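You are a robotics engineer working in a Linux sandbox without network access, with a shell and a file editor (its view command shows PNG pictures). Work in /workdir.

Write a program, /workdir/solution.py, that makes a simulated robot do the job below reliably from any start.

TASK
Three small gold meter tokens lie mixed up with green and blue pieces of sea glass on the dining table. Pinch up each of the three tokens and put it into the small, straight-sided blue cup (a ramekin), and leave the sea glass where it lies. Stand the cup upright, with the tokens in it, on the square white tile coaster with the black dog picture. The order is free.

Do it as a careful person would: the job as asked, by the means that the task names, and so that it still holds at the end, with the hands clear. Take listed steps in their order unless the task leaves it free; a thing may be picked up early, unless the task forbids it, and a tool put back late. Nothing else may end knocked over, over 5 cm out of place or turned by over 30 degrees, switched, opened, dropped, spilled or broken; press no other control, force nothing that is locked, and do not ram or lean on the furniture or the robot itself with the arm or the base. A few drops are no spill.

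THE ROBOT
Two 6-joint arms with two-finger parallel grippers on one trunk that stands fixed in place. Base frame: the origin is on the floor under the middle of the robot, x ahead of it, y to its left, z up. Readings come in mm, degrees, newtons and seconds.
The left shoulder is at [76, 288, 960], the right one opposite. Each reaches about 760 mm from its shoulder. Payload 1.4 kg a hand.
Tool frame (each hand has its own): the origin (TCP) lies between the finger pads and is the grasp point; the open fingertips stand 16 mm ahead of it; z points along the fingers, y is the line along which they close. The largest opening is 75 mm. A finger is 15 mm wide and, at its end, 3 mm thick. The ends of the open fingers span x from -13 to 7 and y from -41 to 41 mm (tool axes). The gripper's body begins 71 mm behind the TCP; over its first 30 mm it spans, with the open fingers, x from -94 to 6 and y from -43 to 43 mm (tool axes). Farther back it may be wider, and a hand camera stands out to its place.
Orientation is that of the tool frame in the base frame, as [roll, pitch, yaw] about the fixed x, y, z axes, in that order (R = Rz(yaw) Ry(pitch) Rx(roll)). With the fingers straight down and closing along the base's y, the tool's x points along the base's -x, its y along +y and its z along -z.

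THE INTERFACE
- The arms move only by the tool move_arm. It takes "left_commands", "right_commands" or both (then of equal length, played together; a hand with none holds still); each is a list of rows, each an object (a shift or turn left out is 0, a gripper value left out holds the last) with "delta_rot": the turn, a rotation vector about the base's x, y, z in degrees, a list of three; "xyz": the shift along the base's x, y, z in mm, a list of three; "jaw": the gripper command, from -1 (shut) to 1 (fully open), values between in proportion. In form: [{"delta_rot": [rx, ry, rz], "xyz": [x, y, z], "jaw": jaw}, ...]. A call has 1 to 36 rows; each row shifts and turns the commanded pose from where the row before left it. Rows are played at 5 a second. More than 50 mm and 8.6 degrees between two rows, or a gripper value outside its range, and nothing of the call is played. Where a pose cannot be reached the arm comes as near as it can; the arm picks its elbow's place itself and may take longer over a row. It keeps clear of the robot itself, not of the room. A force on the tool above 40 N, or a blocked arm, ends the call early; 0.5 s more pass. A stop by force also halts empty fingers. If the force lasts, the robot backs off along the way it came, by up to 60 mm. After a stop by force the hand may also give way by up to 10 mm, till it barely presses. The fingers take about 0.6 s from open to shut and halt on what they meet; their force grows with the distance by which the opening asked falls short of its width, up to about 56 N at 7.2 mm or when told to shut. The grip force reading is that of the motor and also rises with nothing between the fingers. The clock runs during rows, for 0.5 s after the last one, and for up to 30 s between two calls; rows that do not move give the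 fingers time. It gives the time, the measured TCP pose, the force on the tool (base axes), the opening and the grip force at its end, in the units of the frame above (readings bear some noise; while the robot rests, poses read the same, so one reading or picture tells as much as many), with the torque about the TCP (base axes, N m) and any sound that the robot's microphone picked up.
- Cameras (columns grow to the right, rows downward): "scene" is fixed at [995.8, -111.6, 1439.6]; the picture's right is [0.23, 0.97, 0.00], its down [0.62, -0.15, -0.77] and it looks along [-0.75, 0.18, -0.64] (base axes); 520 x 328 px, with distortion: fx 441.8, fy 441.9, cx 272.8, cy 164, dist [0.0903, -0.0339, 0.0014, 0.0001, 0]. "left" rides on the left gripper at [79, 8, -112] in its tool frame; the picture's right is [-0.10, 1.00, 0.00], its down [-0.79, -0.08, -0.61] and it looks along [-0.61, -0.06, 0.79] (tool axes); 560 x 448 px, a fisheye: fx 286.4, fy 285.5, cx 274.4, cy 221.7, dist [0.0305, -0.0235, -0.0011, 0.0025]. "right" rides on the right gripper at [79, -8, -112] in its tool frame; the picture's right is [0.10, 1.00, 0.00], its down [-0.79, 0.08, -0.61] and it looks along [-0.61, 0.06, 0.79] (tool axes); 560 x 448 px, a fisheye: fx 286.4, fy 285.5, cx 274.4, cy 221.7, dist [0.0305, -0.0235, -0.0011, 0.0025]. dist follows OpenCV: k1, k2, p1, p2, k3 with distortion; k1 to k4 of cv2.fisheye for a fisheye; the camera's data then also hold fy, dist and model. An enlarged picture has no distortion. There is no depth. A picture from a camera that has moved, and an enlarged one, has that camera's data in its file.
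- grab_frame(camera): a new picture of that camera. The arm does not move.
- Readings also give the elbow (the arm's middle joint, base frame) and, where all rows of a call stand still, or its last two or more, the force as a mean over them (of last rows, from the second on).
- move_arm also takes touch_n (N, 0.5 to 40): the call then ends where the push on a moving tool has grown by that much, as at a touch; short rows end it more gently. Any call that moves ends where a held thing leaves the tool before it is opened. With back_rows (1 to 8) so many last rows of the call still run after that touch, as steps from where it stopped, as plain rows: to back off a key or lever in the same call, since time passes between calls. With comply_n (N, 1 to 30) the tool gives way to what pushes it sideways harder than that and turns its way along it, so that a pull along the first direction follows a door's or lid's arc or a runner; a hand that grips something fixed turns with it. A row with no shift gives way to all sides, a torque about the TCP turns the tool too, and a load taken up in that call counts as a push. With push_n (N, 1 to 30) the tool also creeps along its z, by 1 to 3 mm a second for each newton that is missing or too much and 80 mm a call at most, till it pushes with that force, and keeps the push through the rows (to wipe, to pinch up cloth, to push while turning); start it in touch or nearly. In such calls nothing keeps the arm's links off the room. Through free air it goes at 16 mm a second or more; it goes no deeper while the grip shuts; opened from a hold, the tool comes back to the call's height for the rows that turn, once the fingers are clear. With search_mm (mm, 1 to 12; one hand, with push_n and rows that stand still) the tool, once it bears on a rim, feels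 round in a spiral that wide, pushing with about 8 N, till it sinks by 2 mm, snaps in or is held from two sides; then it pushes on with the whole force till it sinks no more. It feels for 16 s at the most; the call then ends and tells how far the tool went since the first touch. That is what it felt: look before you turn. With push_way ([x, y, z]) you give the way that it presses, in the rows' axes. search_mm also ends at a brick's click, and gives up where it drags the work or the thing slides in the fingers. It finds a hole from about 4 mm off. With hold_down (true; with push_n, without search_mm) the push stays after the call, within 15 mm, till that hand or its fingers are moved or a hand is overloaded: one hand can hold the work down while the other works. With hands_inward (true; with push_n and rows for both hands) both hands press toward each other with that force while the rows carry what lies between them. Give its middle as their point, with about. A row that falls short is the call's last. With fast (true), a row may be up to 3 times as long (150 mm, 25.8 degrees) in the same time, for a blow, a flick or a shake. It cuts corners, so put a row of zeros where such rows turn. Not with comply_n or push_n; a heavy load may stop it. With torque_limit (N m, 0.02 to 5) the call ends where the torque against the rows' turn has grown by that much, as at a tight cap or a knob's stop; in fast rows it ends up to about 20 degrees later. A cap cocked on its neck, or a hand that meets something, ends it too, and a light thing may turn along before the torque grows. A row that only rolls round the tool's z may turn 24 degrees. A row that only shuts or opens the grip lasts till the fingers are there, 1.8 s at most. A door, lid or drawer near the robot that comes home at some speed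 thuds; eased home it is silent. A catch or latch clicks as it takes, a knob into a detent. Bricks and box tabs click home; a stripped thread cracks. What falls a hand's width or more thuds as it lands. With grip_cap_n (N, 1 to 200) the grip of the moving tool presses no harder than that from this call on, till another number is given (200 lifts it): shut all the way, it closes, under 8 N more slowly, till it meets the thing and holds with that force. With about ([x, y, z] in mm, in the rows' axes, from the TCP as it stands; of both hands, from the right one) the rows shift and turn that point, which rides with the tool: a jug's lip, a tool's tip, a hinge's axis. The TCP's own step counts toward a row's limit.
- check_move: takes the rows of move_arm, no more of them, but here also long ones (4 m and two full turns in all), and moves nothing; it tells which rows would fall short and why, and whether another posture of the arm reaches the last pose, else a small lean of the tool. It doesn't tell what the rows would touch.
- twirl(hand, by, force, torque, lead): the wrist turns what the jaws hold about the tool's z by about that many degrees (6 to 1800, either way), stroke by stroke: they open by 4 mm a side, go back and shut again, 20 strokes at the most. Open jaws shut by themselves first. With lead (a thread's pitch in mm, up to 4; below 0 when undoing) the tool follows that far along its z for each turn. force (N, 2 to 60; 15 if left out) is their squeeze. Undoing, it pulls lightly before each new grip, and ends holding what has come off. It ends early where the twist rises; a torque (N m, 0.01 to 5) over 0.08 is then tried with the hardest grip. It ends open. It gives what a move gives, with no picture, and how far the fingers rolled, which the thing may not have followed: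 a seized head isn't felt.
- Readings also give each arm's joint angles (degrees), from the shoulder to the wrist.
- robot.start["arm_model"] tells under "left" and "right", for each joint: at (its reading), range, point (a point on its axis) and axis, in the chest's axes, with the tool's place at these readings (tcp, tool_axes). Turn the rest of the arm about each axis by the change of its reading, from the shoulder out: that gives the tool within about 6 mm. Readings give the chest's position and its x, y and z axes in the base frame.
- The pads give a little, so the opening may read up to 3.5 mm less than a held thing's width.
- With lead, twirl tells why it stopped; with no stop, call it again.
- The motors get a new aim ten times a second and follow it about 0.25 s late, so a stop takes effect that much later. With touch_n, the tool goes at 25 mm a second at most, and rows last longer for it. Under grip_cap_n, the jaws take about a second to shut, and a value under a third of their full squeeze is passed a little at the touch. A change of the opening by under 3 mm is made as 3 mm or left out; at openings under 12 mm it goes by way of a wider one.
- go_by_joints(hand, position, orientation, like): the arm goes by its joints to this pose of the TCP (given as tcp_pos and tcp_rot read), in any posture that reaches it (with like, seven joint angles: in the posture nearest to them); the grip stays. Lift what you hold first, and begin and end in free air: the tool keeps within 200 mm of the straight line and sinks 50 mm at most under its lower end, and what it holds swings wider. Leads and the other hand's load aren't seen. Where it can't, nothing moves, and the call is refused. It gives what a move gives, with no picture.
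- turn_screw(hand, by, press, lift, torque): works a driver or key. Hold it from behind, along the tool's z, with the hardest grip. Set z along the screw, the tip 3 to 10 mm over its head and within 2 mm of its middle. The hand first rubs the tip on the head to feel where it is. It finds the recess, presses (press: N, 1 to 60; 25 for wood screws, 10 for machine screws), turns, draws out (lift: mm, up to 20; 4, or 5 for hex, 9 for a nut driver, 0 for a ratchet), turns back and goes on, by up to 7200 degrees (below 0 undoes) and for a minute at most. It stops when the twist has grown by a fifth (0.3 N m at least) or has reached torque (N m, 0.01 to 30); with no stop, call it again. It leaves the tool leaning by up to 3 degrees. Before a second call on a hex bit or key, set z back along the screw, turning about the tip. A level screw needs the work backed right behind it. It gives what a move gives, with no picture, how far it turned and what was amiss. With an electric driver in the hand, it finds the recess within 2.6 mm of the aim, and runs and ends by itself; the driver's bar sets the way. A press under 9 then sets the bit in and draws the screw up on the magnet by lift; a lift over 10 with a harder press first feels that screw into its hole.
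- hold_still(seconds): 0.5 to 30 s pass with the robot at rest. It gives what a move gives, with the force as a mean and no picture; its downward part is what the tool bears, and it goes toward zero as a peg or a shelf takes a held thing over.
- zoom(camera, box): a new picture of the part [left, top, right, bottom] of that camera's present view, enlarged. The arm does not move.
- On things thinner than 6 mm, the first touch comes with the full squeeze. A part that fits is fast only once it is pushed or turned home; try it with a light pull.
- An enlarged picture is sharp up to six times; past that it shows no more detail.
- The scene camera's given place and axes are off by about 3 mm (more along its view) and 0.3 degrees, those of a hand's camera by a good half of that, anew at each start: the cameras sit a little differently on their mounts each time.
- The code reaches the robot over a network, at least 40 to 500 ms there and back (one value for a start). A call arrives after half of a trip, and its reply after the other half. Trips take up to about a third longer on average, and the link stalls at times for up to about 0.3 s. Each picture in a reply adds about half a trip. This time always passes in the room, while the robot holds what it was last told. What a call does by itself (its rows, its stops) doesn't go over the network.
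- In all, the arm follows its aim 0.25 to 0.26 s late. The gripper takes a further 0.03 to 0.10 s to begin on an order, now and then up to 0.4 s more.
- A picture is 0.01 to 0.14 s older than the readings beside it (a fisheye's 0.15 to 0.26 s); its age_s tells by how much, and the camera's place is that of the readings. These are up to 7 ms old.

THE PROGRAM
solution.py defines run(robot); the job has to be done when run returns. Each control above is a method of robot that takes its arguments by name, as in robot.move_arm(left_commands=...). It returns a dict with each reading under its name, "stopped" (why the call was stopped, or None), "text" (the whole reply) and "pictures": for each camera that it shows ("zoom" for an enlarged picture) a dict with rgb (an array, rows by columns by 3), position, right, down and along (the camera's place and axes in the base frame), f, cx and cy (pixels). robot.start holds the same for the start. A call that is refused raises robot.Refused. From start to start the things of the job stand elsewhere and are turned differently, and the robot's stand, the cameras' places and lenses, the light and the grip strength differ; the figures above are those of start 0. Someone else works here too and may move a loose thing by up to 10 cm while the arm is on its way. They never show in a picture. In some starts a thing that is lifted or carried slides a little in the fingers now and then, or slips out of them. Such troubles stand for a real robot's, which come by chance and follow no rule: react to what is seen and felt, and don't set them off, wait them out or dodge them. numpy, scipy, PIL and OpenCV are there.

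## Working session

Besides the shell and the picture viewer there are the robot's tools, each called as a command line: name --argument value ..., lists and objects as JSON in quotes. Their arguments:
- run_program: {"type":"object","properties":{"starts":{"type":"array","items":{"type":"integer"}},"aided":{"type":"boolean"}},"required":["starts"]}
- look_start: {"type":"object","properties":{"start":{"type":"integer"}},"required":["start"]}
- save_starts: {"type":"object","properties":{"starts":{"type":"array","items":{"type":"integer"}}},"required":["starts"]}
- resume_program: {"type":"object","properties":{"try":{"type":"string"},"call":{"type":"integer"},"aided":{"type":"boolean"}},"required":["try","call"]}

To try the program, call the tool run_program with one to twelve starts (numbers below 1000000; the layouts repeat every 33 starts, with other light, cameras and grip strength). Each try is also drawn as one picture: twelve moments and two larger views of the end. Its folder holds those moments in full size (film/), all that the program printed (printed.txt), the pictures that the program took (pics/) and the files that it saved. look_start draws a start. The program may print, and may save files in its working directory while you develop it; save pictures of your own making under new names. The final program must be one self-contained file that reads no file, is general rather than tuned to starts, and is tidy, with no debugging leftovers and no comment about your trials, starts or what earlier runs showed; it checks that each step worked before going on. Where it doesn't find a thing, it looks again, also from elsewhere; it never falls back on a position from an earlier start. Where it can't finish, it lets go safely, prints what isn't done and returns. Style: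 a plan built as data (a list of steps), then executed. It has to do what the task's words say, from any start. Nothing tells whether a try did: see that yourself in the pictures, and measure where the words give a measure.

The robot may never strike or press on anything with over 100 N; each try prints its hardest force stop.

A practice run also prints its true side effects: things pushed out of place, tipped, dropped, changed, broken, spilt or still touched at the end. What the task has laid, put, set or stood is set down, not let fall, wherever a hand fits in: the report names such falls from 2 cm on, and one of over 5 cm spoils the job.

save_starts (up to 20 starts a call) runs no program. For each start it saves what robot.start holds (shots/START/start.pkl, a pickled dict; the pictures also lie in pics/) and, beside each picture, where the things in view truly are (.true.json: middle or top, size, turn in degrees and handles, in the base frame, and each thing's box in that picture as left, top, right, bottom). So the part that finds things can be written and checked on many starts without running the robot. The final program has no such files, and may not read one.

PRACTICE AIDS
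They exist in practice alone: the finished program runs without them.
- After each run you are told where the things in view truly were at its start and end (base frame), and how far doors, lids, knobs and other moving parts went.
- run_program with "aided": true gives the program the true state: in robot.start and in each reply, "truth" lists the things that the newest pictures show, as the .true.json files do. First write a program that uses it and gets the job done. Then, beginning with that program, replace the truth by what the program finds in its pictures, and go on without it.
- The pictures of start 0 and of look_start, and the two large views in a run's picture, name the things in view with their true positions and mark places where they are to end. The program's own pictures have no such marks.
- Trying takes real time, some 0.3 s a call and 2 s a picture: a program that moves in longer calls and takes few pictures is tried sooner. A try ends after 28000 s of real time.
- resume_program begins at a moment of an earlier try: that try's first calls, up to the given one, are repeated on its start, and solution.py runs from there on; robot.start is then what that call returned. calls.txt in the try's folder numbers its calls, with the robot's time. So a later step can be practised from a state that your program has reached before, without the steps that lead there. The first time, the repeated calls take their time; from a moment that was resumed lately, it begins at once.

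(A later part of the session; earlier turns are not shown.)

View /tmp/scene_a.png

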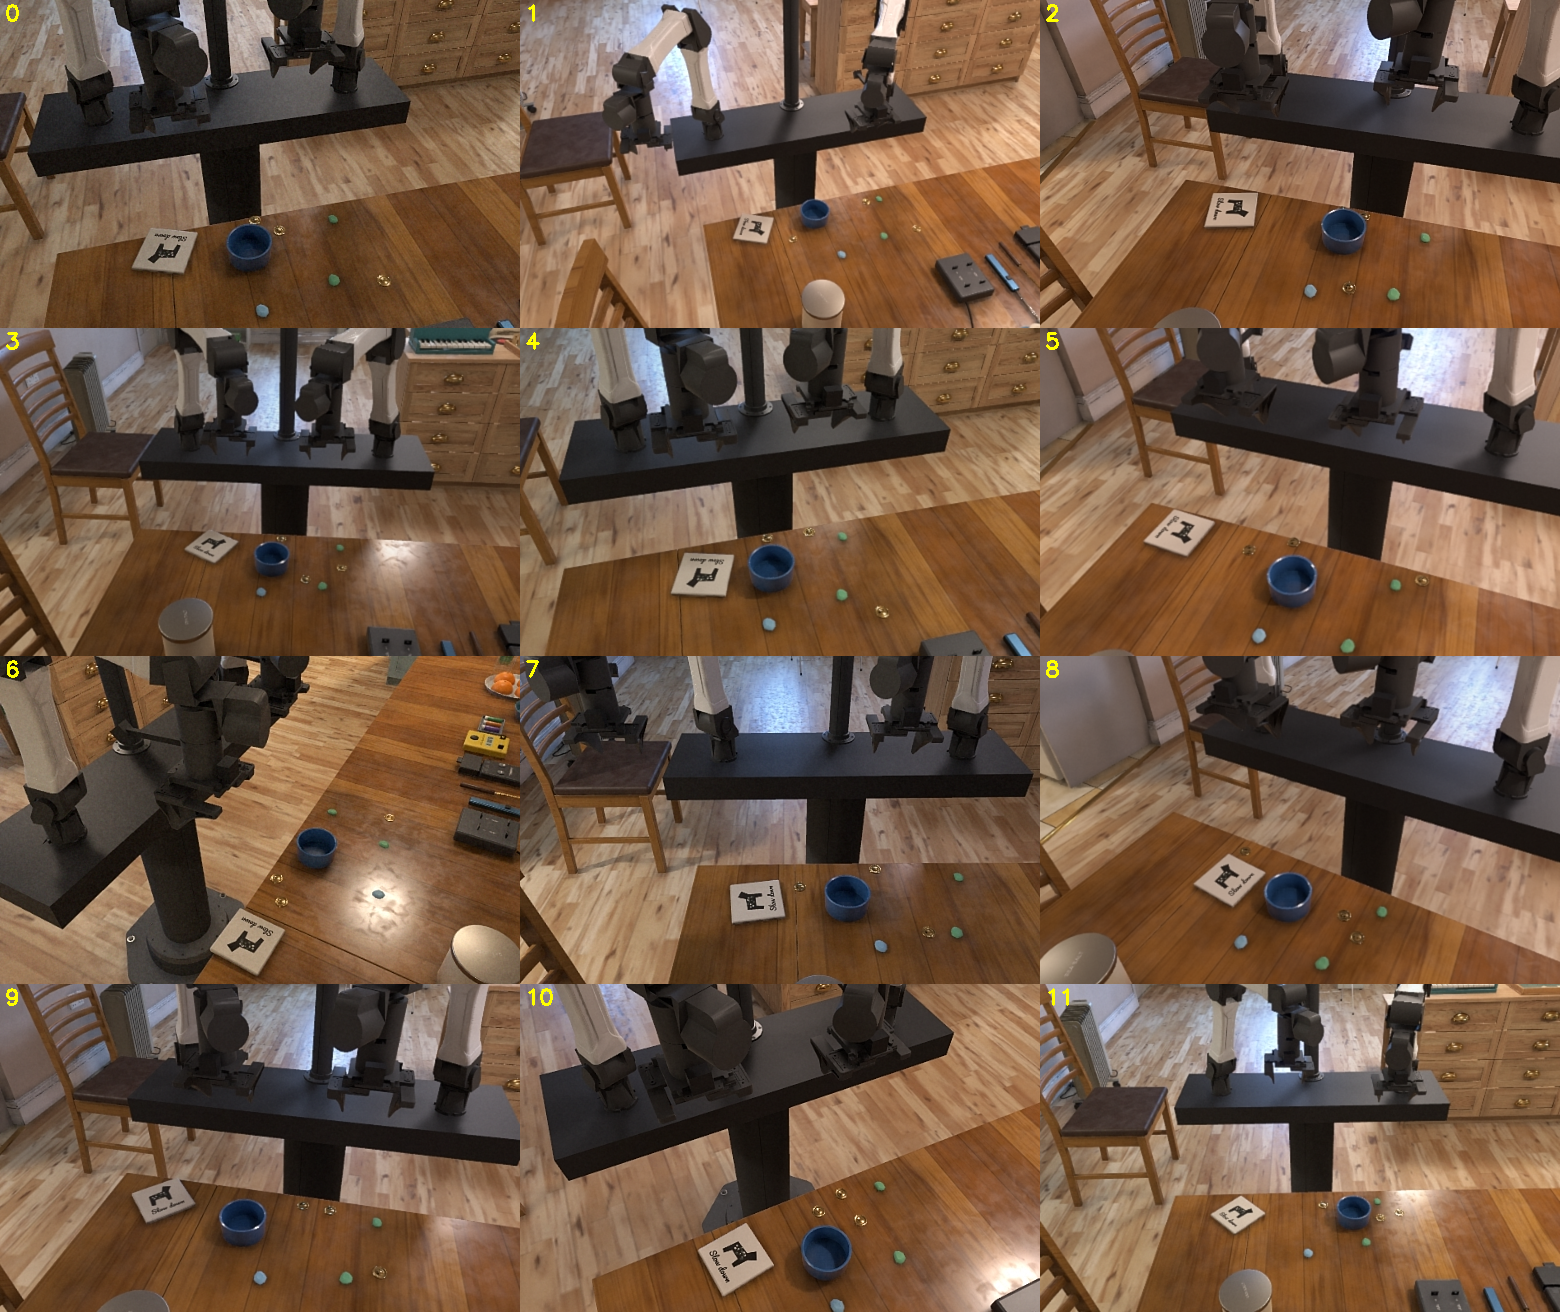

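View /tmp/scene_b.png

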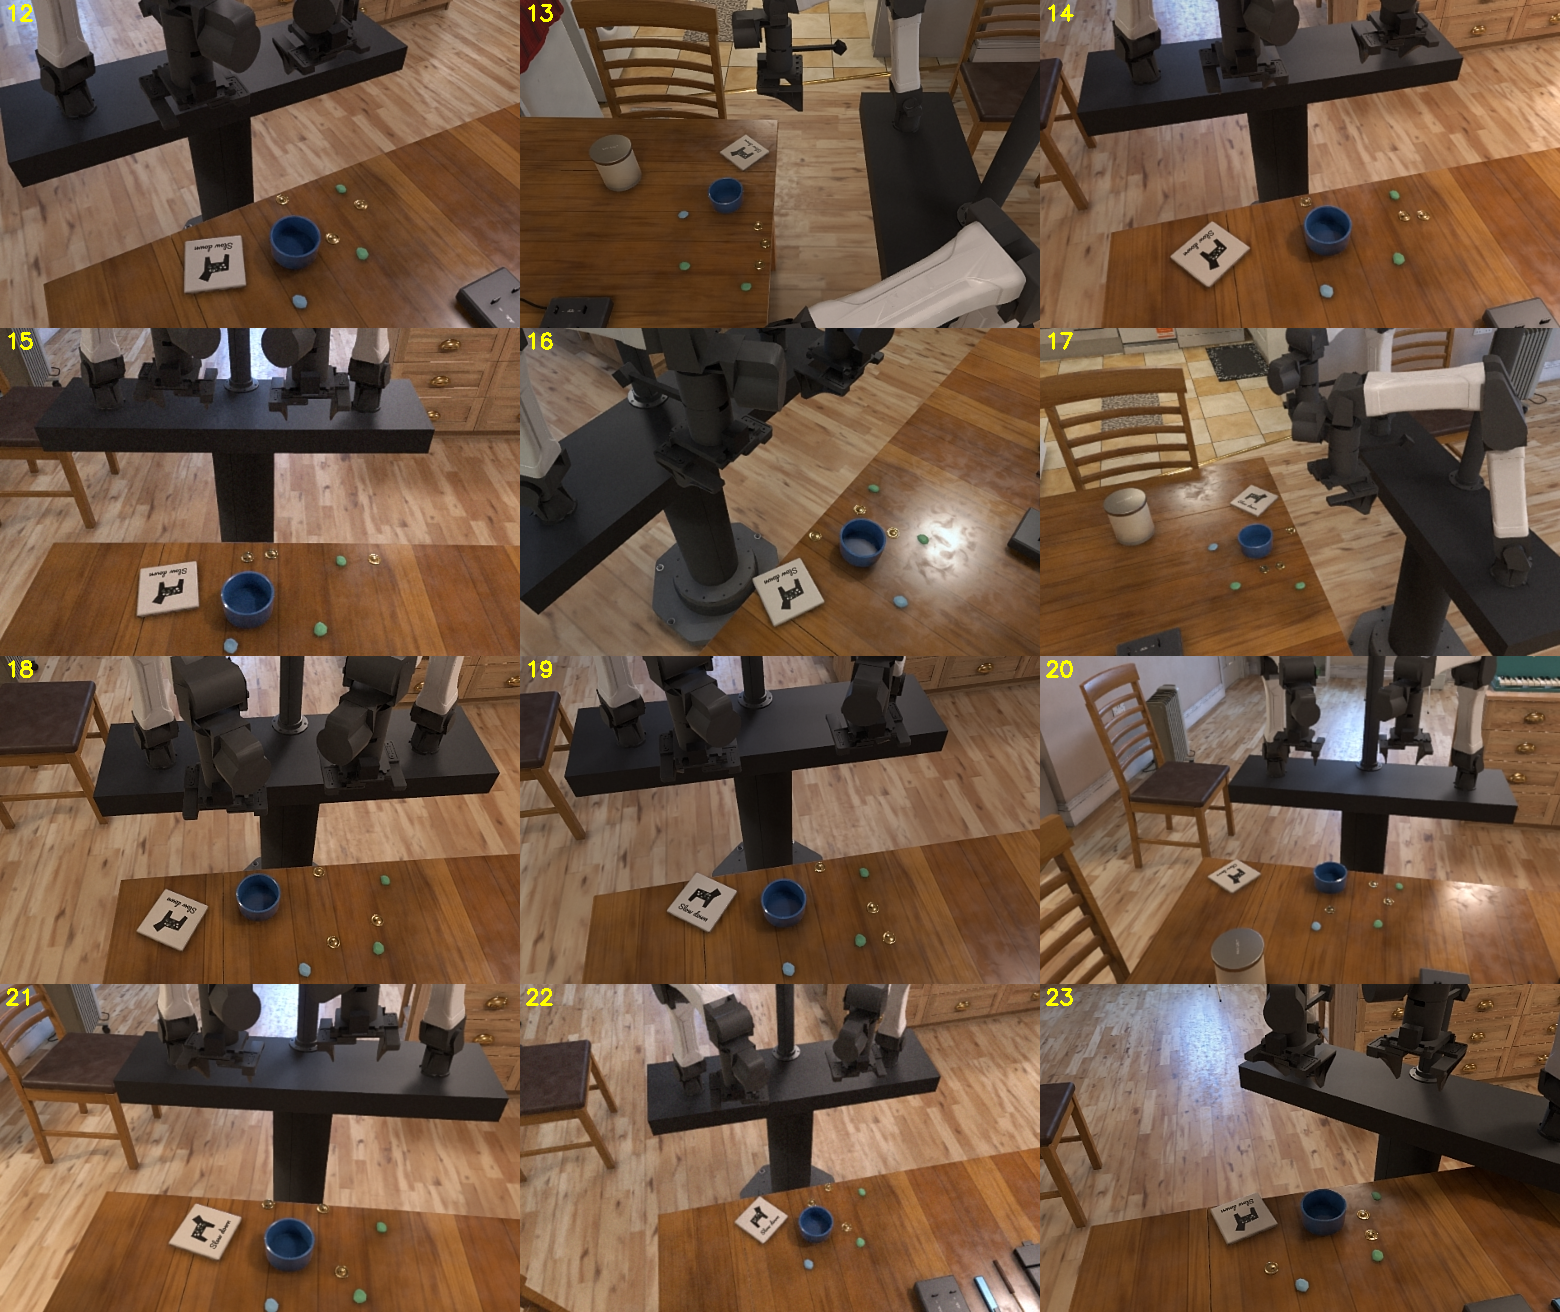

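View /tmp/scene_c.png

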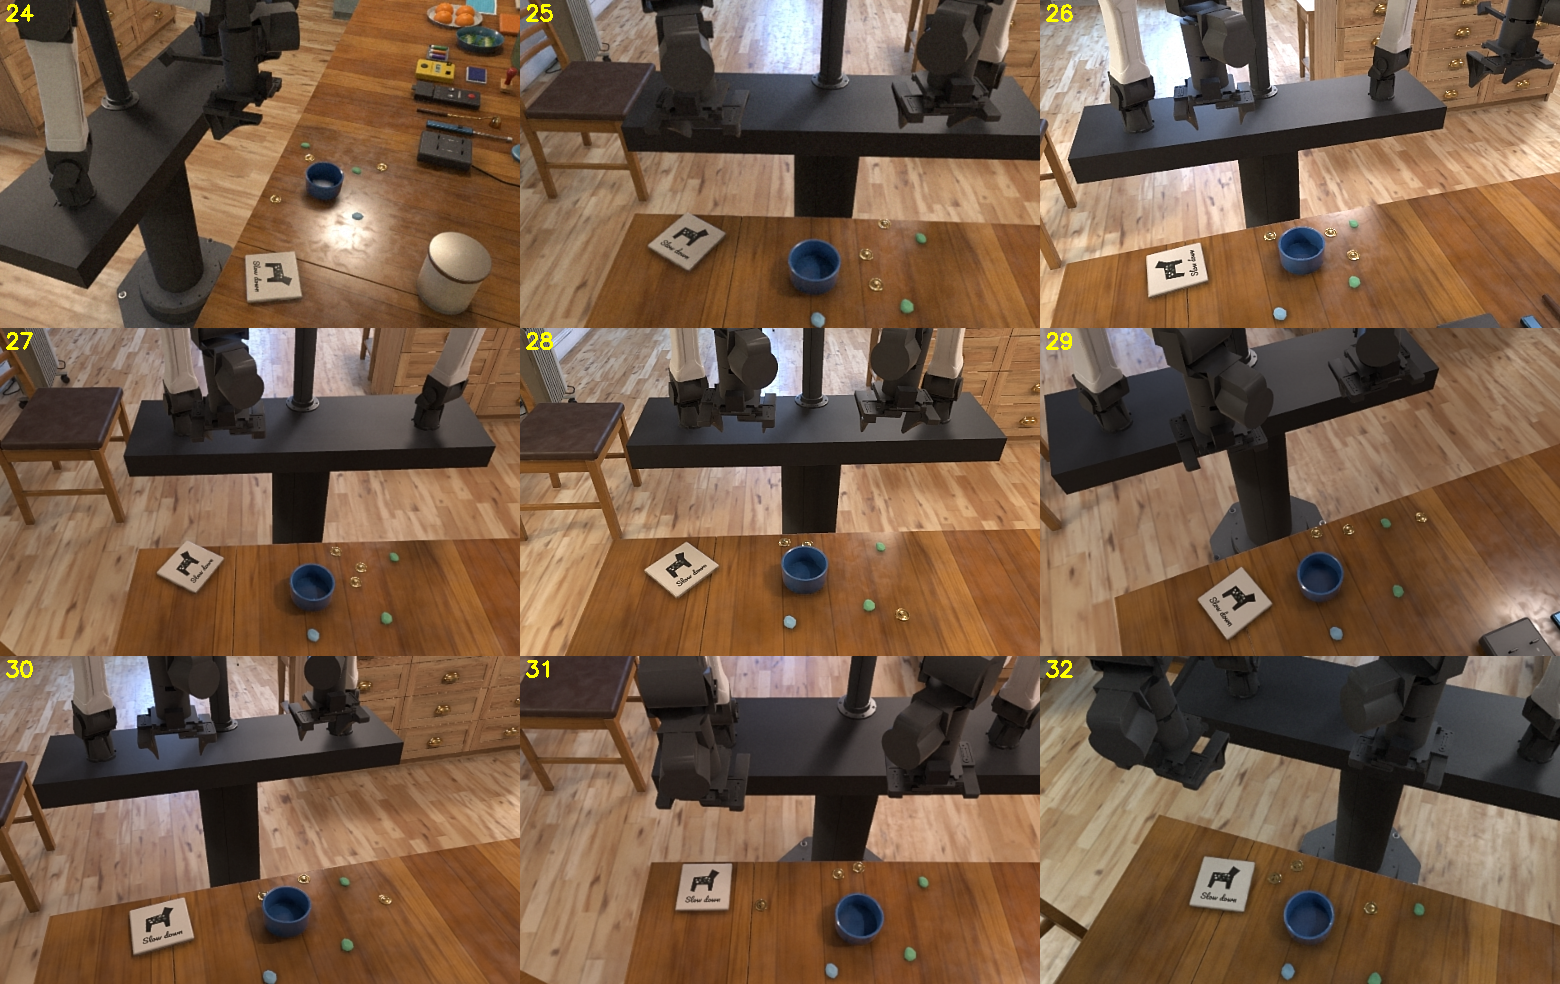

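```bash
cd /workdir; cat > /tmp/a.py <<'E'
import pickle, json, numpy as np
from PIL import Image
for i in range(33):
    s=pickle.load(open(f'shots/{i}/start.pkl','rb'))
    th={}
    for c in ['scene','left','right']:
        for t in json.load(open(f'shots/{i}/pics/000_{c}.true.json'))['things']:
            if 'centre' not in t or 'size' not in t:
                if c=='scene': print('   odd',i,t)
                continue
            th.setdefault((t['name'],tuple(t['centre'])),[t,''])[1]+=c[0]
    tok=[np.array(k[1][:2]) for k in th if k[0]=='meter token']
    cup=[np.array(k[1][:2]) for k in th if k[0]=='ramekin'][0]
    co=[np.array(k[1][:2]) for k in th if k[0]=='tile coaster'][0]
    gl=[np.array(k[1][:2]) for k in th if k[0]=='sea glass']
    d=lambda a,b: int(np.linalg.norm(a-b))
    print(i,'tok',[tuple(map(int,t)) for t in tok] if i>22 else '','cup',cup,'co',co,'t-cup',[d(t,cup) for t in tok],'t-gl',[min(d(t,g) for g in gl) for t in tok],'t-t',min(d(tok[a],tok[b]) for a in range(len(tok)) for b in range(a)),'t-co',min(d(t,co) for t in tok), 'cup-gl',min(d(cup,g) for g in gl))
E
python3 /tmp/a.py
```

```text
0 tok  cup [447. -27.] co [ 399. -183.] t-cup [89, 83, 253] t-gl [164, 117, 91] t-t 58 t-co 186 cup-gl 124
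1 tok  cup [422. -60.] co [ 411. -244.] t-cup [102, 179, 299] t-gl [146, 42, 105] t-t 172 t-co 120 cup-gl 151
2 tok  cup [390. -47.] co [ 371. -289.] t-cup [77, 76, 111] t-gl [175, 128, 68] t-t 47 t-co 234 cup-gl 135
3 tok  cup [478. -12.] co [ 417. -173.] t-cup [108, 172, 93] t-gl [156, 75, 43] t-t 100 t-co 184 cup-gl 94
4 tok  cup [416. -54.] co [ 384. -179.] t-cup [139, 99, 212] t-gl [70, 156, 76] t-t 89 t-co 151 cup-gl 108
5 tok  cup [466. -12.] co [ 412. -275.] t-cup [126, 111, 233] t-gl [187, 210, 49] t-t 87 t-co 150 cup-gl 106
6 tok  cup [468. -37.] co [ 443. -288.] t-cup [147, 108, 220] t-gl [193, 205, 96] t-t 59 t-co 105 cup-gl 148
7 tok  cup [475. -29.] co [ 462. -202.] t-cup [102, 126, 154] t-gl [202, 168, 48] t-t 168 t-co 93 cup-gl 107
8 tok  cup [463.   1.] co [ 465. -132.] t-cup [173, 140, 104] t-gl [223, 72, 69] t-t 49 t-co 82 cup-gl 112
9 tok  cup [421. -85.] co [ 373. -267.] t-cup [134, 177, 254] t-gl [147, 92, 60] t-t 55 t-co 284 cup-gl 114
10 tok  cup [488. -59.] co [ 422. -203.] t-cup [94, 139, 102] t-gl [137, 79, 89] t-t 61 t-co 177 cup-gl 85
11 tok  cup [559.  88.] co [ 536. -207.] t-cup [91, 71, 124] t-gl [146, 59, 65] t-t 55 t-co 223 cup-gl 85
12 tok  cup [480. -40.] co [ 445. -176.] t-cup [113, 72, 164] t-gl [120, 57, 51] t-t 99 t-co 184 cup-gl 99
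13 tok  cup [ 518. -125.] co [ 489. -293.] t-cup [161, 203, 113] t-gl [115, 59, 158] t-t 52 t-co 250 cup-gl 112
14 tok  cup [515.   1.] co [ 497. -211.] t-cup [94, 194, 158] t-gl [180, 70, 54] t-t 36 t-co 207 cup-gl 110
15 tok  cup [550.  44.] co [512. -96.] t-cup [109, 123, 251] t-gl [174, 130, 62] t-t 45 t-co 149 cup-gl 74
16 tok  cup [506.  19.] co [ 450. -138.] t-cup [91, 91, 76] t-gl [65, 175, 57] t-t 83 t-co 128 cup-gl 124
17 tok  cup [516. -46.] co [ 480. -224.] t-cup [78, 104, 89] t-gl [81, 187, 80] t-t 39 t-co 162 cup-gl 110
18 tok  cup [ 380. -104.] co [ 402. -271.] t-cup [144, 232, 163] t-gl [137, 56, 76] t-t 99 t-co 308 cup-gl 159
19 tok  cup [501. -18.] co [ 457. -174.] t-cup [121, 173, 205] t-gl [92, 74, 55] t-t 66 t-co 248 cup-gl 120
20 tok  cup [465. -67.] co [ 474. -322.] t-cup [112, 96, 156] t-gl [66, 65, 65] t-t 71 t-co 280 cup-gl 156
21 tok  cup [517.  -8.] co [ 486. -163.] t-cup [116, 120, 96] t-gl [211, 113, 49] t-t 108 t-co 130 cup-gl 106
22 tok  cup [530. -40.] co [ 476. -172.] t-cup [132, 77, 79] t-gl [91, 142, 53] t-t 69 t-co 141 cup-gl 99
   odd 23 {'name': 'back charger bay', 'centre': [504.0, 327.0, 786.0], 'moves': 'slides', 'axis': [0.0, 0.0, 1.0], 'now': -0.0, 'shut_open': [0.0, 0.0]}
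   odd 23 {'name': 'front charger bay', 'centre': [475.0, 357.0, 786.0], 'moves': 'slides', 'axis': [0.0, 0.0, 1.0], 'now': -0.0, 'shut_open': [0.0, 0.0], 'box': [480, 329, 492, 337]}
23 tok [(566, -34), (409, 78), (371, 42)] cup [423. -17.] co [ 501. -148.] t-cup [144, 96, 78] t-gl [63, 46, 61] t-t 52 t-co 131 cup-gl 125
24 tok [(388, -91), (422, 68), (596, 95)] cup [479. -18.] co [ 447. -280.] t-cup [116, 103, 162] t-gl [183, 47, 65] t-t 162 t-co 197 cup-gl 99
   odd 25 {'name': 'back charger bay', 'centre': [688.0, 225.0, 786.0], 'moves': 'slides', 'axis': [0.0, 0.0, 1.0], 'now': -0.0, 'shut_open': [0.0, 0.0]}
25 tok [(315, 99), (452, 67), (390, 57)] cup [436. -36.] co [ 370. -266.] t-cup [181, 104, 103] t-gl [69, 58, 110] t-t 62 t-co 323 cup-gl 85
   odd 26 {'name': 'remote control battery flap', 'centre': [652.0, 450.0, 768.0], 'handles': [[628.0, 450.0, 769.0]], 'moves': 'turns', 'axis': [0.0, 1.0, 0.0], 'pivot': [683.0, 450.0, 772.0], 'now': -0.0, 'shut_open': [0.0, 125.0], 'box': [526, 266, 548, 303]}
   odd 26 {'name': 'battery tester test button', 'centre': [646.0, 580.0, 772.0], 'handles': [[646.0, 580.0, 774.0]], 'moves': 'slides', 'axis': [0.0, 0.0, -1.0], 'now': -0.0, 'shut_open': [0.0, 2.0]}
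26 tok [(410, 57), (387, -63), (480, 81)] cup [461. -15.] co [ 425. -242.] t-cup [88, 88, 97] t-gl [54, 173, 64] t-t 74 t-co 182 cup-gl 109
   odd 27 {'name': 'remote control battery flap', 'centre': [652.0, 500.0, 768.0], 'handles': [[628.0, 500.0, 769.0]], 'moves': 'turns', 'axis': [0.0, 1.0, 0.0], 'pivot': [683.0, 500.0, 772.0], 'now': -0.0, 'shut_open': [0.0, 125.0]}
27 tok [(379, 40), (423, 85), (459, 68)] cup [482. -24.] co [ 406. -268.] t-cup [121, 123, 94] t-gl [121, 78, 109] t-t 39 t-co 309 cup-gl 89
28 tok [(378, -84), (386, -38), (561, 115)] cup [472. -49.] co [ 442. -281.] t-cup [100, 86, 186] t-gl [193, 148, 58] t-t 46 t-co 207 cup-gl 103
29 tok [(416, 15), (434, 80), (463, 236)] cup [519. -19.] co [ 497. -181.] t-cup [108, 130, 261] t-gl [148, 81, 77] t-t 67 t-co 212 cup-gl 102
30 tok [(499, -2), (473, 85), (559, 218)] cup [563.  25.] co [ 525. -193.] t-cup [69, 108, 193] t-gl [162, 79, 83] t-t 90 t-co 192 cup-gl 115
31 tok [(398, -208), (331, -56), (316, -14)] cup [435. -28.] co [ 359. -319.] t-cup [183, 107, 119] t-gl [177, 166, 128] t-t 44 t-co 117 cup-gl 100
32 tok [(418, -109), (381, -77), (422, 77)] cup [480. -21.] co [ 457. -196.] t-cup [107, 113, 113] t-gl [172, 195, 86] t-t 48 t-co 95 cup-gl 91
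```

```bash
cd /workdir; cat > /tmp/b.py <<'E'
import pickle, json, numpy as np
from PIL import Image
import cv2
ims=[]
for i,c in [(0,'left'),(0,'right'),(6,'left'),(16,'right')]:
    s=pickle.load(open(f'shots/{i}/start.pkl','rb'))
    im=s['pictures'][c]['rgb'].copy()
    im=cv2.resize(im,None,fx=1.6,fy=1.6,interpolation=cv2.INTER_CUBIC)
    cv2.putText(im,f'{i} {c}',(5,20),0,0.7,(255,255,0),2)
    ims.append(im)
Image.fromarray(np.vstack([np.hstack(ims[k:k+2]) for k in range(0,len(ims),2)])).save(f'/tmp/h.png')
for i in range(33):
    s=pickle.load(open(f'shots/{i}/start.pkl','rb'))
    from scipy.spatial.transform import Rotation as Ro
    out=[]
    for c in ['left','right']:
        p=s['pictures'][c]; R=Ro.from_euler('xyz',s[c+'_tcp_rot'],degrees=True).as_matrix()
        out+= [np.round(R.T@(p['position']-s[c+'_tcp_pos']),1), np.round(R.T@p['along'],3), p['f'],p['cx'],p['cy']]
    if i<10: print(i,*out, s['left_tcp_rot'], s['right_tcp_rot'])
E
python3 /tmp/b.py
```

```text
0 [  78.8    8.2 -112.1] [-0.609 -0.058  0.791] 286.4 274.4 221.7 [  77.9   -8.5 -113. ] [-0.609  0.061  0.791] 286.4 274.4 221.7 [-179.8, -0.3, 180.0] [-179.8, 0.2, -179.8]
1 [  78.6    7.3 -112.3] [-0.608 -0.061  0.791] 286.4 274.4 221.7 [  80.3   -7.6 -113.2] [-0.609  0.057  0.791] 286.4 274.4 221.7 [-179.5, 0.0, 179.9] [-179.3, -0.3, 179.7]
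2 [  78.4    7.4 -112.2] [-0.608 -0.06   0.792] 286.4 274.4 221.7 [  80.2   -8.5 -113.2] [-0.609  0.059  0.791] 286.4 274.4 221.7 [179.3, -0.2, 179.7] [179.6, 0.1, 179.8]
3 [  79.1    7.3 -112. ] [-0.609 -0.062  0.791] 286.4 274.4 221.7 [  80.2   -6.4 -113.2] [-0.609  0.057  0.791] 286.4 274.4 221.7 [-179.4, 0.1, -180.0] [-179.8, 0.4, -179.9]
4 [  79.2    8.3 -111.8] [-0.609 -0.06   0.791] 286.4 274.4 221.7 [  77.7   -8.  -113.1] [-0.609  0.058  0.791] 286.4 274.4 221.7 [179.9, 0.4, 179.7] [179.7, 0.0, 179.8]
5 [  78.7    6.9 -112.3] [-0.609 -0.059  0.791] 286.4 274.4 221.7 [  80.3   -7.3 -113.3] [-0.61   0.061  0.79 ] 286.4 274.4 221.7 [-179.7, 0.6, 179.8] [179.6, 0.0, 179.9]
6 [  78.4    7.9 -111.7] [-0.609 -0.06   0.791] 286.4 274.4 221.7 [  79.2   -9.6 -113. ] [-0.609  0.06   0.791] 286.4 274.4 221.7 [-179.9, 0.3, 179.7] [-179.9, 0.1, 179.8]
7 [  79.1    8.3 -112.3] [-0.609 -0.06   0.79 ] 286.4 274.4 221.7 [  77.7   -7.2 -113.1] [-0.61  0.06  0.79] 286.4 274.4 221.7 [179.9, 0.3, 179.8] [-179.5, -0.1, 179.9]
8 [  79.1    8.4 -111.9] [-0.609 -0.058  0.791] 286.4 274.4 221.7 [  77.8   -7.9 -113.1] [-0.609  0.06   0.791] 286.4 274.4 221.7 [179.9, 0.3, 179.8] [179.5, -0.1, -179.9]
9 [  78.1    8.3 -111.9] [-0.609 -0.059  0.791] 286.4 274.4 221.7 [  78.5   -9.8 -113.4] [-0.609  0.061  0.791] 286.4 274.4 221.7 [-179.6, -0.1, 179.8] [179.4, 0.2, -179.9]
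```

View /tmp/h.png

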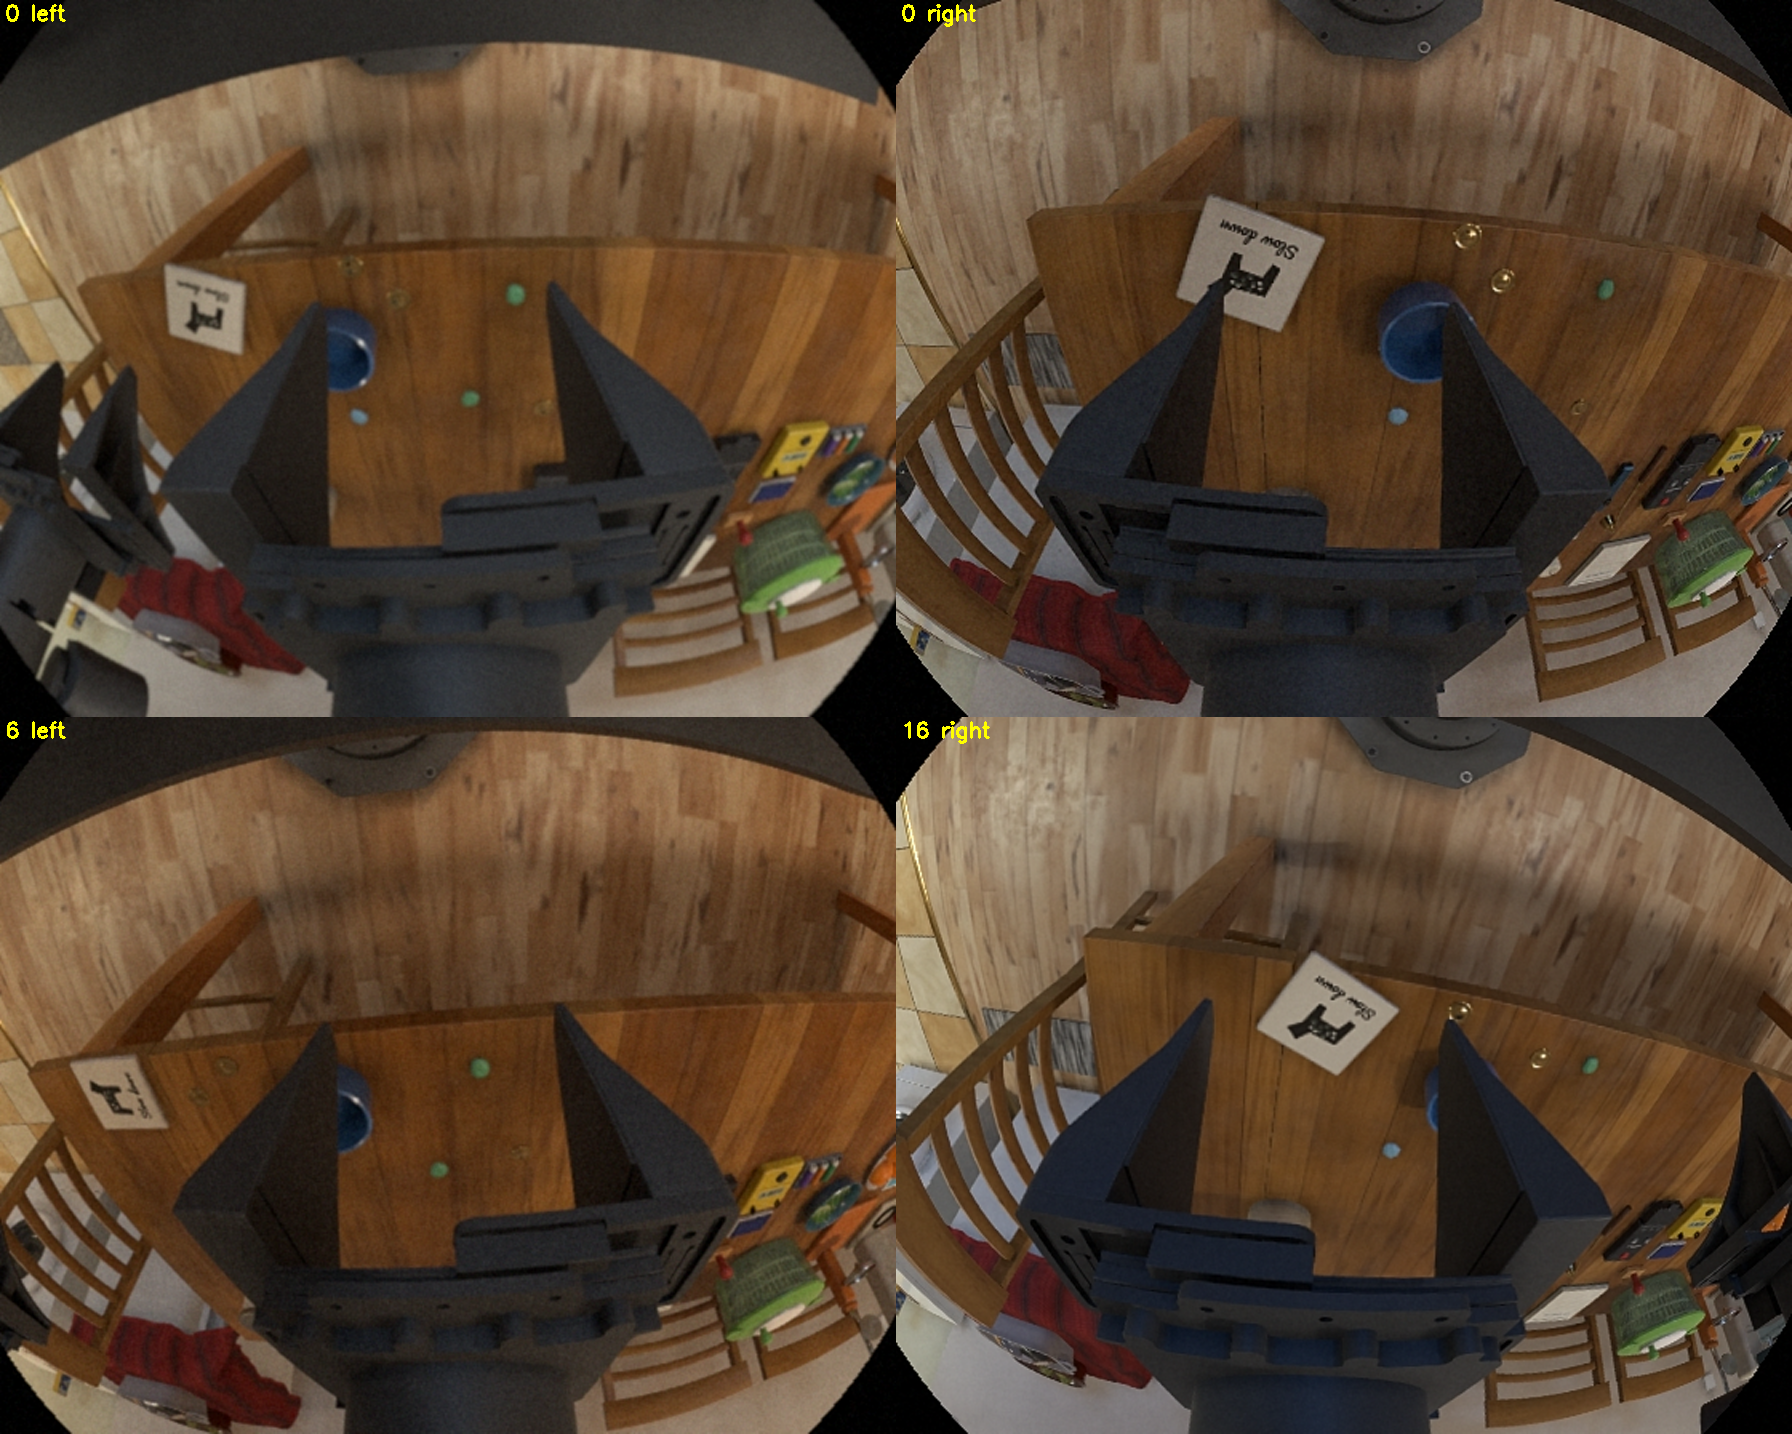

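```bash
mkdir -p /workdir/dev; cd /workdir; cat > dev/geo.py <<'E'
import numpy as np, cv2, json, pickle
from scipy.spatial.transform import Rotation as Ro
from scipy.optimize import least_squares
def camR(p):
    R=np.array([p['right'],p['down'],p['along']],float).T
    u,_,vt=np.linalg.svd(R); return u@vt
def proj_cam(p,X):
    X=np.asarray(X,float); x,y,z=X[...,0],X[...,1],X[...,2]
    fx=p['f']; fy=p.get('fy',fx); d=p.get('dist')
    if p.get('model')=='fisheye':
        r=np.hypot(x,y)+1e-12; th=np.arctan2(r,z); t2=th*th
        td=th*(1+t2*(d[0]+t2*(d[1]+t2*(d[2]+t2*d[3]))))
        u,v=x/r*td,y/r*td
    else:
        u,v=x/z,y/z
        if d is not None:
            r2=u*u+v*v; k=1+r2*(d[0]+r2*(d[1]+r2*d[4]))
            u,v=u*k+2*d[2]*u*v+d[3]*(r2+2*u*u), v*k+d[2]*(r2+2*v*v)+2*d[3]*u*v
    return np.stack([fx*u+p['cx'],fy*v+p['cy']],-1)
def proj(p,X,R=None,t=None):
    R=camR(p) if R is None else R; t=np.array(p['position']) if t is None else t
    return proj_cam(p,(np.asarray(X,float)-t)@R)
def corners(t):
    s=np.array(t['size'])/2; c=np.array(t['centre'],float); c[2]=np.mean(t['foot_top_z'])
    g=np.array([[a,b,d] for a in(-1,1) for b in(-1,1) for d in(-1,1)])*s
    return Ro.from_euler('z',t['yaw'],degrees=True).apply(g)+c
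def fit_boxes(p,things,names=('meter token','sea glass','tile coaster','ramekin')):
    H,W=p['rgb'].shape[:2]
    th=[t for t in things if 'box' in t and 'size' in t and t['name'] in names and t.get('tilt',0)<3]
    R0=camR(p); t0=np.array(p['position'])
    def res(x):
        R=Ro.from_rotvec(x[:3],degrees=True).as_matrix()@R0; out=[]
        for t in th:
            q=proj(p,corners(t),R,t0+x[3:]); b=np.array(t['box'],float)
            m=np.r_[q.min(0),q.max(0)]
            ok=np.array([b[0]>0,b[1]>0,b[2]<W-1,b[3]<H-1])
            out.append((m-b)*ok)
        return np.r_[np.concatenate(out),x[3:]*0.01]
    r=least_squares(res,np.zeros(6),loss='soft_l1')
    return r.x, np.sqrt(np.mean(r.fun**2)), len(th)
E
cat > /tmp/c.py <<'E'
import sys; sys.path.insert(0,'/workdir/dev')
from geo import *
np.set_printoptions(precision=1,suppress=True,linewidth=200)
for i in range(33):
    s=pickle.load(open(f'shots/{i}/start.pkl','rb')); o=[]
    for c in ['scene','left','right']:
        th=json.load(open(f'shots/{i}/pics/000_{c}.true.json'))['things']
        p=s['pictures'][c]
        x,e,n=fit_boxes(p,th)
        if c!='scene':
            d=np.array(s[c+'_tcp_pos'])-p['position']
            tcp=x[3:]+Ro.from_rotvec(x[:3],degrees=True).apply(d)-d
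            o+=[c[0],x[:3],tcp,round(e,1),n]
        else: o+=[c[0],round(e,1)]
    print(i,*o)
E
python3 /tmp/c.py
```

```text
0 s 2.1 l [-3.1 -2.2  1.2] [-9.1 -5.3 -0.3] 4.5 8 r [ 2.5  0.9 -1.8] [-4.8  1.9  4. ] 3.9 7
1 s 1.2 l [ 0.5 -3.1  2.7] [-8.3 -0.5 -2.6] 2.9 7 r [-2.1 -2.2 -2.8] [-8.6 -7.4 13.6] 2.4 8
2 s 2.5 l [-1.3 -1.6 -0. ] [ -7.3 -13.4   4. ] 4.0 8 r [ 1.9 -0.8  2.6] [ 3.1 -5.5 -6.6] 2.3 7
3 s 1.8 l [ 3.4 -0.3 -0.4] [-2.8  0.4  2.1] 2.6 8 r [-2.  -3.3  2.5] [-4.5  2.8 -4.6] 4.8 6
4 s 2.6 l [-1.8  0.2  2.6] [-2.4 -3.8  3.1] 3.2 7 r [-1.9 -1.   2.4] [-6.7  2.8  3.2] 2.3 7
5 s 3.1 l [ 4.2  1.9 -1.2] [0.8 7.1 7. ] 3.5 8 r [ 0.4 -1.7 -0.2] [ 0.5 -3.9 -7.9] 4.2 8
6 s 2.2 l [ 3.2 -0.7  2.2] [-8.7  2.1 -0.7] 8.2 7 r [-1.8 -1.3  3.7] [-3.9  1.5  6. ] 4.1 7
7 s 3.0 l [-0.5 -0.7 -1.2] [-9.  -6.5  1.3] 4.7 8 r [-1.3  2.3  2.7] [-10.2 -13.8  26. ] 2.1 8
8 s 3.4 l [-0.3 -1.5  0.7] [-10.1 -10.4   7.5] 2.7 8 r [-0.4  0.3  0.2] [-6.6  7.3 13.1] 2.9 7
9 s 2.8 l [-0.4 -2.1 -0.3] [-9.  -4.5  1.4] 2.1 7 r [-0.5  3.4 -0.9] [  4.5 -12.5  -3. ] 3.8 8
10 s 2.0 l [ 2.4 -0.3  0.8] [-4.1  0.1  4. ] 6.2 7 r [-0.3  0.1  0. ] [-9.   3.9  9.3] 5.3 7
11 s 1.3 l [ 2.9 -0.1 -1.5] [-18.7 -12.7  18.6] 5.1 7 r [-14.6  -2.1  -7.1] [-131.4  104.6  104.7] 8.4 3
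12 s 3.1 l [4.9 2.8 2.4] [-2.3 14.  -2.8] 9.3 7 r [-3.6  5.   1.5] [-3.1 -1.6 21.3] 4.6 6
13 s 2.1 l [-2.6  2.  -3. ] [-9.5 11.3 30.1] 1.7 7 r [-1.1 -0.1 -0.3] [-15.3  -3.3  13.2] 9.9 6
14 s 2.3 l [ 0.9 -2.1  0.4] [-6.  -8.1  5.2] 9.3 7 r [-3.4  0.1  1.9] [-0.  -2.5 -1.6] 5.3 7
15 s 1.7 l [ 2.3 -0.8 -1.9] [-4.3  2.6 -2.1] 5.0 7 r [-5.1  2.6 -2.2] [-15.4  19.6  11.8] 5.0 5
16 s 3.3 l [1.6 0.3 1.2] [-1.7 -3.8  3.7] 5.7 7 r [-1.2 -0.9  4. ] [-6.2 -1.3  2.4] 3.4 6
17 s 1.2 l [-1.  -1.2  2.3] [-10.   -3.   -1.6] 2.2 7 r [-1.8  5.4 -5.6] [-3.6  5.8 34.4] 8.2 6
18 s 2.1 l [ 2.1  0.4 -0.5] [ 0.6  1.7 -0.8] 2.2 8 r [ 0.2  0.7 -0.7] [-3.1  3.4  5.1] 3.7 8
19 s 2.6 l [ 2.2  0.7 -0.8] [-1.9  4.   4.6] 9.3 7 r [-2.   2.9  0.1] [-3.4  6.8 24.9] 5.5 6
20 s 1.5 l [1.7 1.5 3.7] [-1.9 -3.2 13.5] 2.6 7 r [-1.4  1.  -0.5] [0.8 0.7 2.6] 5.7 7
21 s 1.9 l [ 5.2 -1.7 -1.5] [-3.8 -0.5 -3.8] 2.5 8 r [-2.3 -2.1 -3.2] [-6.8  2.9  7.7] 9.3 6
22 s 1.5 l [-0.6  2.2 -2.3] [-7.5 -0.5  6.1] 5.4 8 r [-2.2  2.9 -6. ] [-15.7  21.7  14. ] 7.8 5
23 s 1.7 l [ 1.6 -0.3 -1.4] [-10.1 -14.5  35.3] 7.5 8 r [-1.   2.6  1.4] [  1.  -20.    5.3] 4.1 7
24 s 1.4 l [ 1.2 -2.   1.7] [-4.7 -6.2  7.6] 4.2 7 r [ 0.4 -3.1  1. ] [-6.9 -0.2 -0.3] 1.8 6
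25 s 2.3 l [0.9 0.8 5.8] [ 6.4 -6.7 15. ] 4.0 7 r [ 3.8 -0.7 -1.4] [ 0.2 -4.  -8.4] 2.0 7
26 s 2.1 l [-0.6  0.9 -0.8] [-8.9  6.5 23.4] 2.1 8 r [ 0.8 -2.2 -3.3] [-5.8  4.8  1.9] 1.8 7
27 s 1.4 l [-0.7  2.9  0.5] [-4.8  8.7 23.3] 1.9 7 r [0.4 1.9 1.5] [ 0.4 -3.   2.6] 7.2 7
28 s 2.9 l [-3.5 -0.6  0.5] [-4.5 -5.6  2.2] 3.9 7 r [-2.3  2.2 -2.4] [-8.6 -3.   2.1] 7.5 7
29 s 1.7 l [ 2.8 -1.9 -1.1] [-7.7  0.3  2.9] 6.8 7 r [-4.5  2.   0.5] [-4.8  2.8 29.1] 6.2 7
30 s 2.6 l [4.2 1.5 1.1] [-10.2  -7.2  14.3] 6.9 6 r [-2.1  2.  -0.5] [-5.  -0.3 24.3] 7.2 7
31 s 3.3 l [ 4.5 -2.8 -3.1] [-8.5 -0.2  5.1] 5.3 7 r [ 0.9  1.9 -2.4] [-4.6 -2.1 -9.3] 3.5 7
32 s 3.1 l [-1.1 -2.6 -2.7] [-3.5 -4.5 -0.3] 2.4 8 r [-1.   2.8 -3.8] [-4.7  5.  14.6] 2.6 7
```

```bash
cd /workdir; cat > dev/base.py <<'E'
import numpy as np, pickle, time, cv2
from scipy.spatial.transform import Rotation as Ro
np.set_printoptions(precision=2,suppress=True,linewidth=200)
class Log:
    def __init__(s,robot):
        s.r=robot; s.log=[('start',{},robot.start)]; s.last=robot.start; s.start=robot.start; s.Refused=robot.Refused
    def __getattr__(s,n):
        f=getattr(s.r,n)
        def g(**k):
            t=time.time()
            out=f(**k); s.log.append((n,k,out))
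            if 'left_tcp_pos' in out: s.last=out
            return out
        return g
    def save(s):
        pickle.dump(s.log,open('log.pkl','wb'))
def rot(rpy): return Ro.from_euler('xyz',rpy,degrees=True)
DOWN=rot([180,0,180])
class Arm:
    def __init__(s,r,h):
        s.r=r; s.h=h; s.p=np.array(r.start[h+'_tcp_pos']); s.R=rot(r.start[h+'_tcp_rot'])
    def read(s):
        o=s.r.last; return np.array(o[s.h+'_tcp_pos']), rot(o[s.h+'_tcp_rot'])
    def rel(s,d,w=(0,0,0),jaw=None,step=40,still=0,**k):
        d=np.array(d,float); w=np.array(w,float)
        n=int(max(1,np.ceil(np.linalg.norm(d)/step),np.ceil(np.linalg.norm(w)/8)))
        row={'xyz':(d/n).tolist(),'delta_rot':(w/n).tolist()}
        if jaw is not None: row['jaw']=jaw
        o=s.r.move_arm(**{s.h+'_commands':[row]*n+[{}]*still},**k)
        h=s.h
        print('move',d,w,jaw,k,'->',o['time'],o[h+'_tcp_pos'],o[h+'_tcp_rot'],'F',o[h+'_wrist_force'],'w',o[h+'_width'],o[h+'_finger_force'],o['stopped'],list(o.get('pictures',{})))
        return o
    def to(s,p,R=None,**k):
        p0,R0=s.read(); R=R0 if R is None else R
        return s.rel(np.array(p)-p0,(R*R0.inv()).as_rotvec(degrees=True),**k)
E
cat > dev/exp1.py <<'E'
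def run(robot):
    r=Log(robot)
    try: go(r)
    finally: r.save()
def go(r):
    print([ (k) for k in r.start])
    o=r.zoom(camera='scene',box=[120,200,400,328]); print(o['text']); print({k:(v.shape if k=='rgb' else v) for k,v in o['pictures']['zoom'].items()})
    o=r.zoom(camera='scene',box=[230,200,317,255]); print({k:(v.shape if k=='rgb' else v) for k,v in o['pictures']['zoom'].items()})
    o=r.zoom(camera='scene',box=[0,0,520,328]); print({k:(v.shape if k=='rgb' else v) for k,v in o['pictures']['zoom'].items()})
    L=Arm(r,'left')
    o=L.to([400,100,1000],DOWN); print(o['text'])
    L.to([400,100,900],DOWN,jaw=0.1)
    o=r.grab_frame(camera='left'); print(o['text'], list(o))
    L.to([402,43,830],DOWN)
    L.rel([0,0,0],still=2)
    o=r.zoom(camera='left',box=[180,120,380,280]); print({k:(v.shape if k=='rgb' else v) for k,v in o['pictures']['zoom'].items()})
    L.to([402,43,800],DOWN)
    for i in range(3): L.rel([1,0,0])
    for i in range(3): L.rel([0,-1,0])
    L.to([402,43,785],DOWN)
    o=L.rel([0,0,-40],step=5,touch_n=5); print(o['text'])
    L.rel([0,0,0],still=2)
    L.rel([0,0,0],jaw=-1,still=2)
    L.rel([0,0,60])
    o=r.check_move(left_commands=[{'xyz':[200,0,0]}]); print(o)
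    print(r.last.get('truth'))
E
cat dev/base.py dev/exp1.py > solution.py
```

```text
(no output)
```

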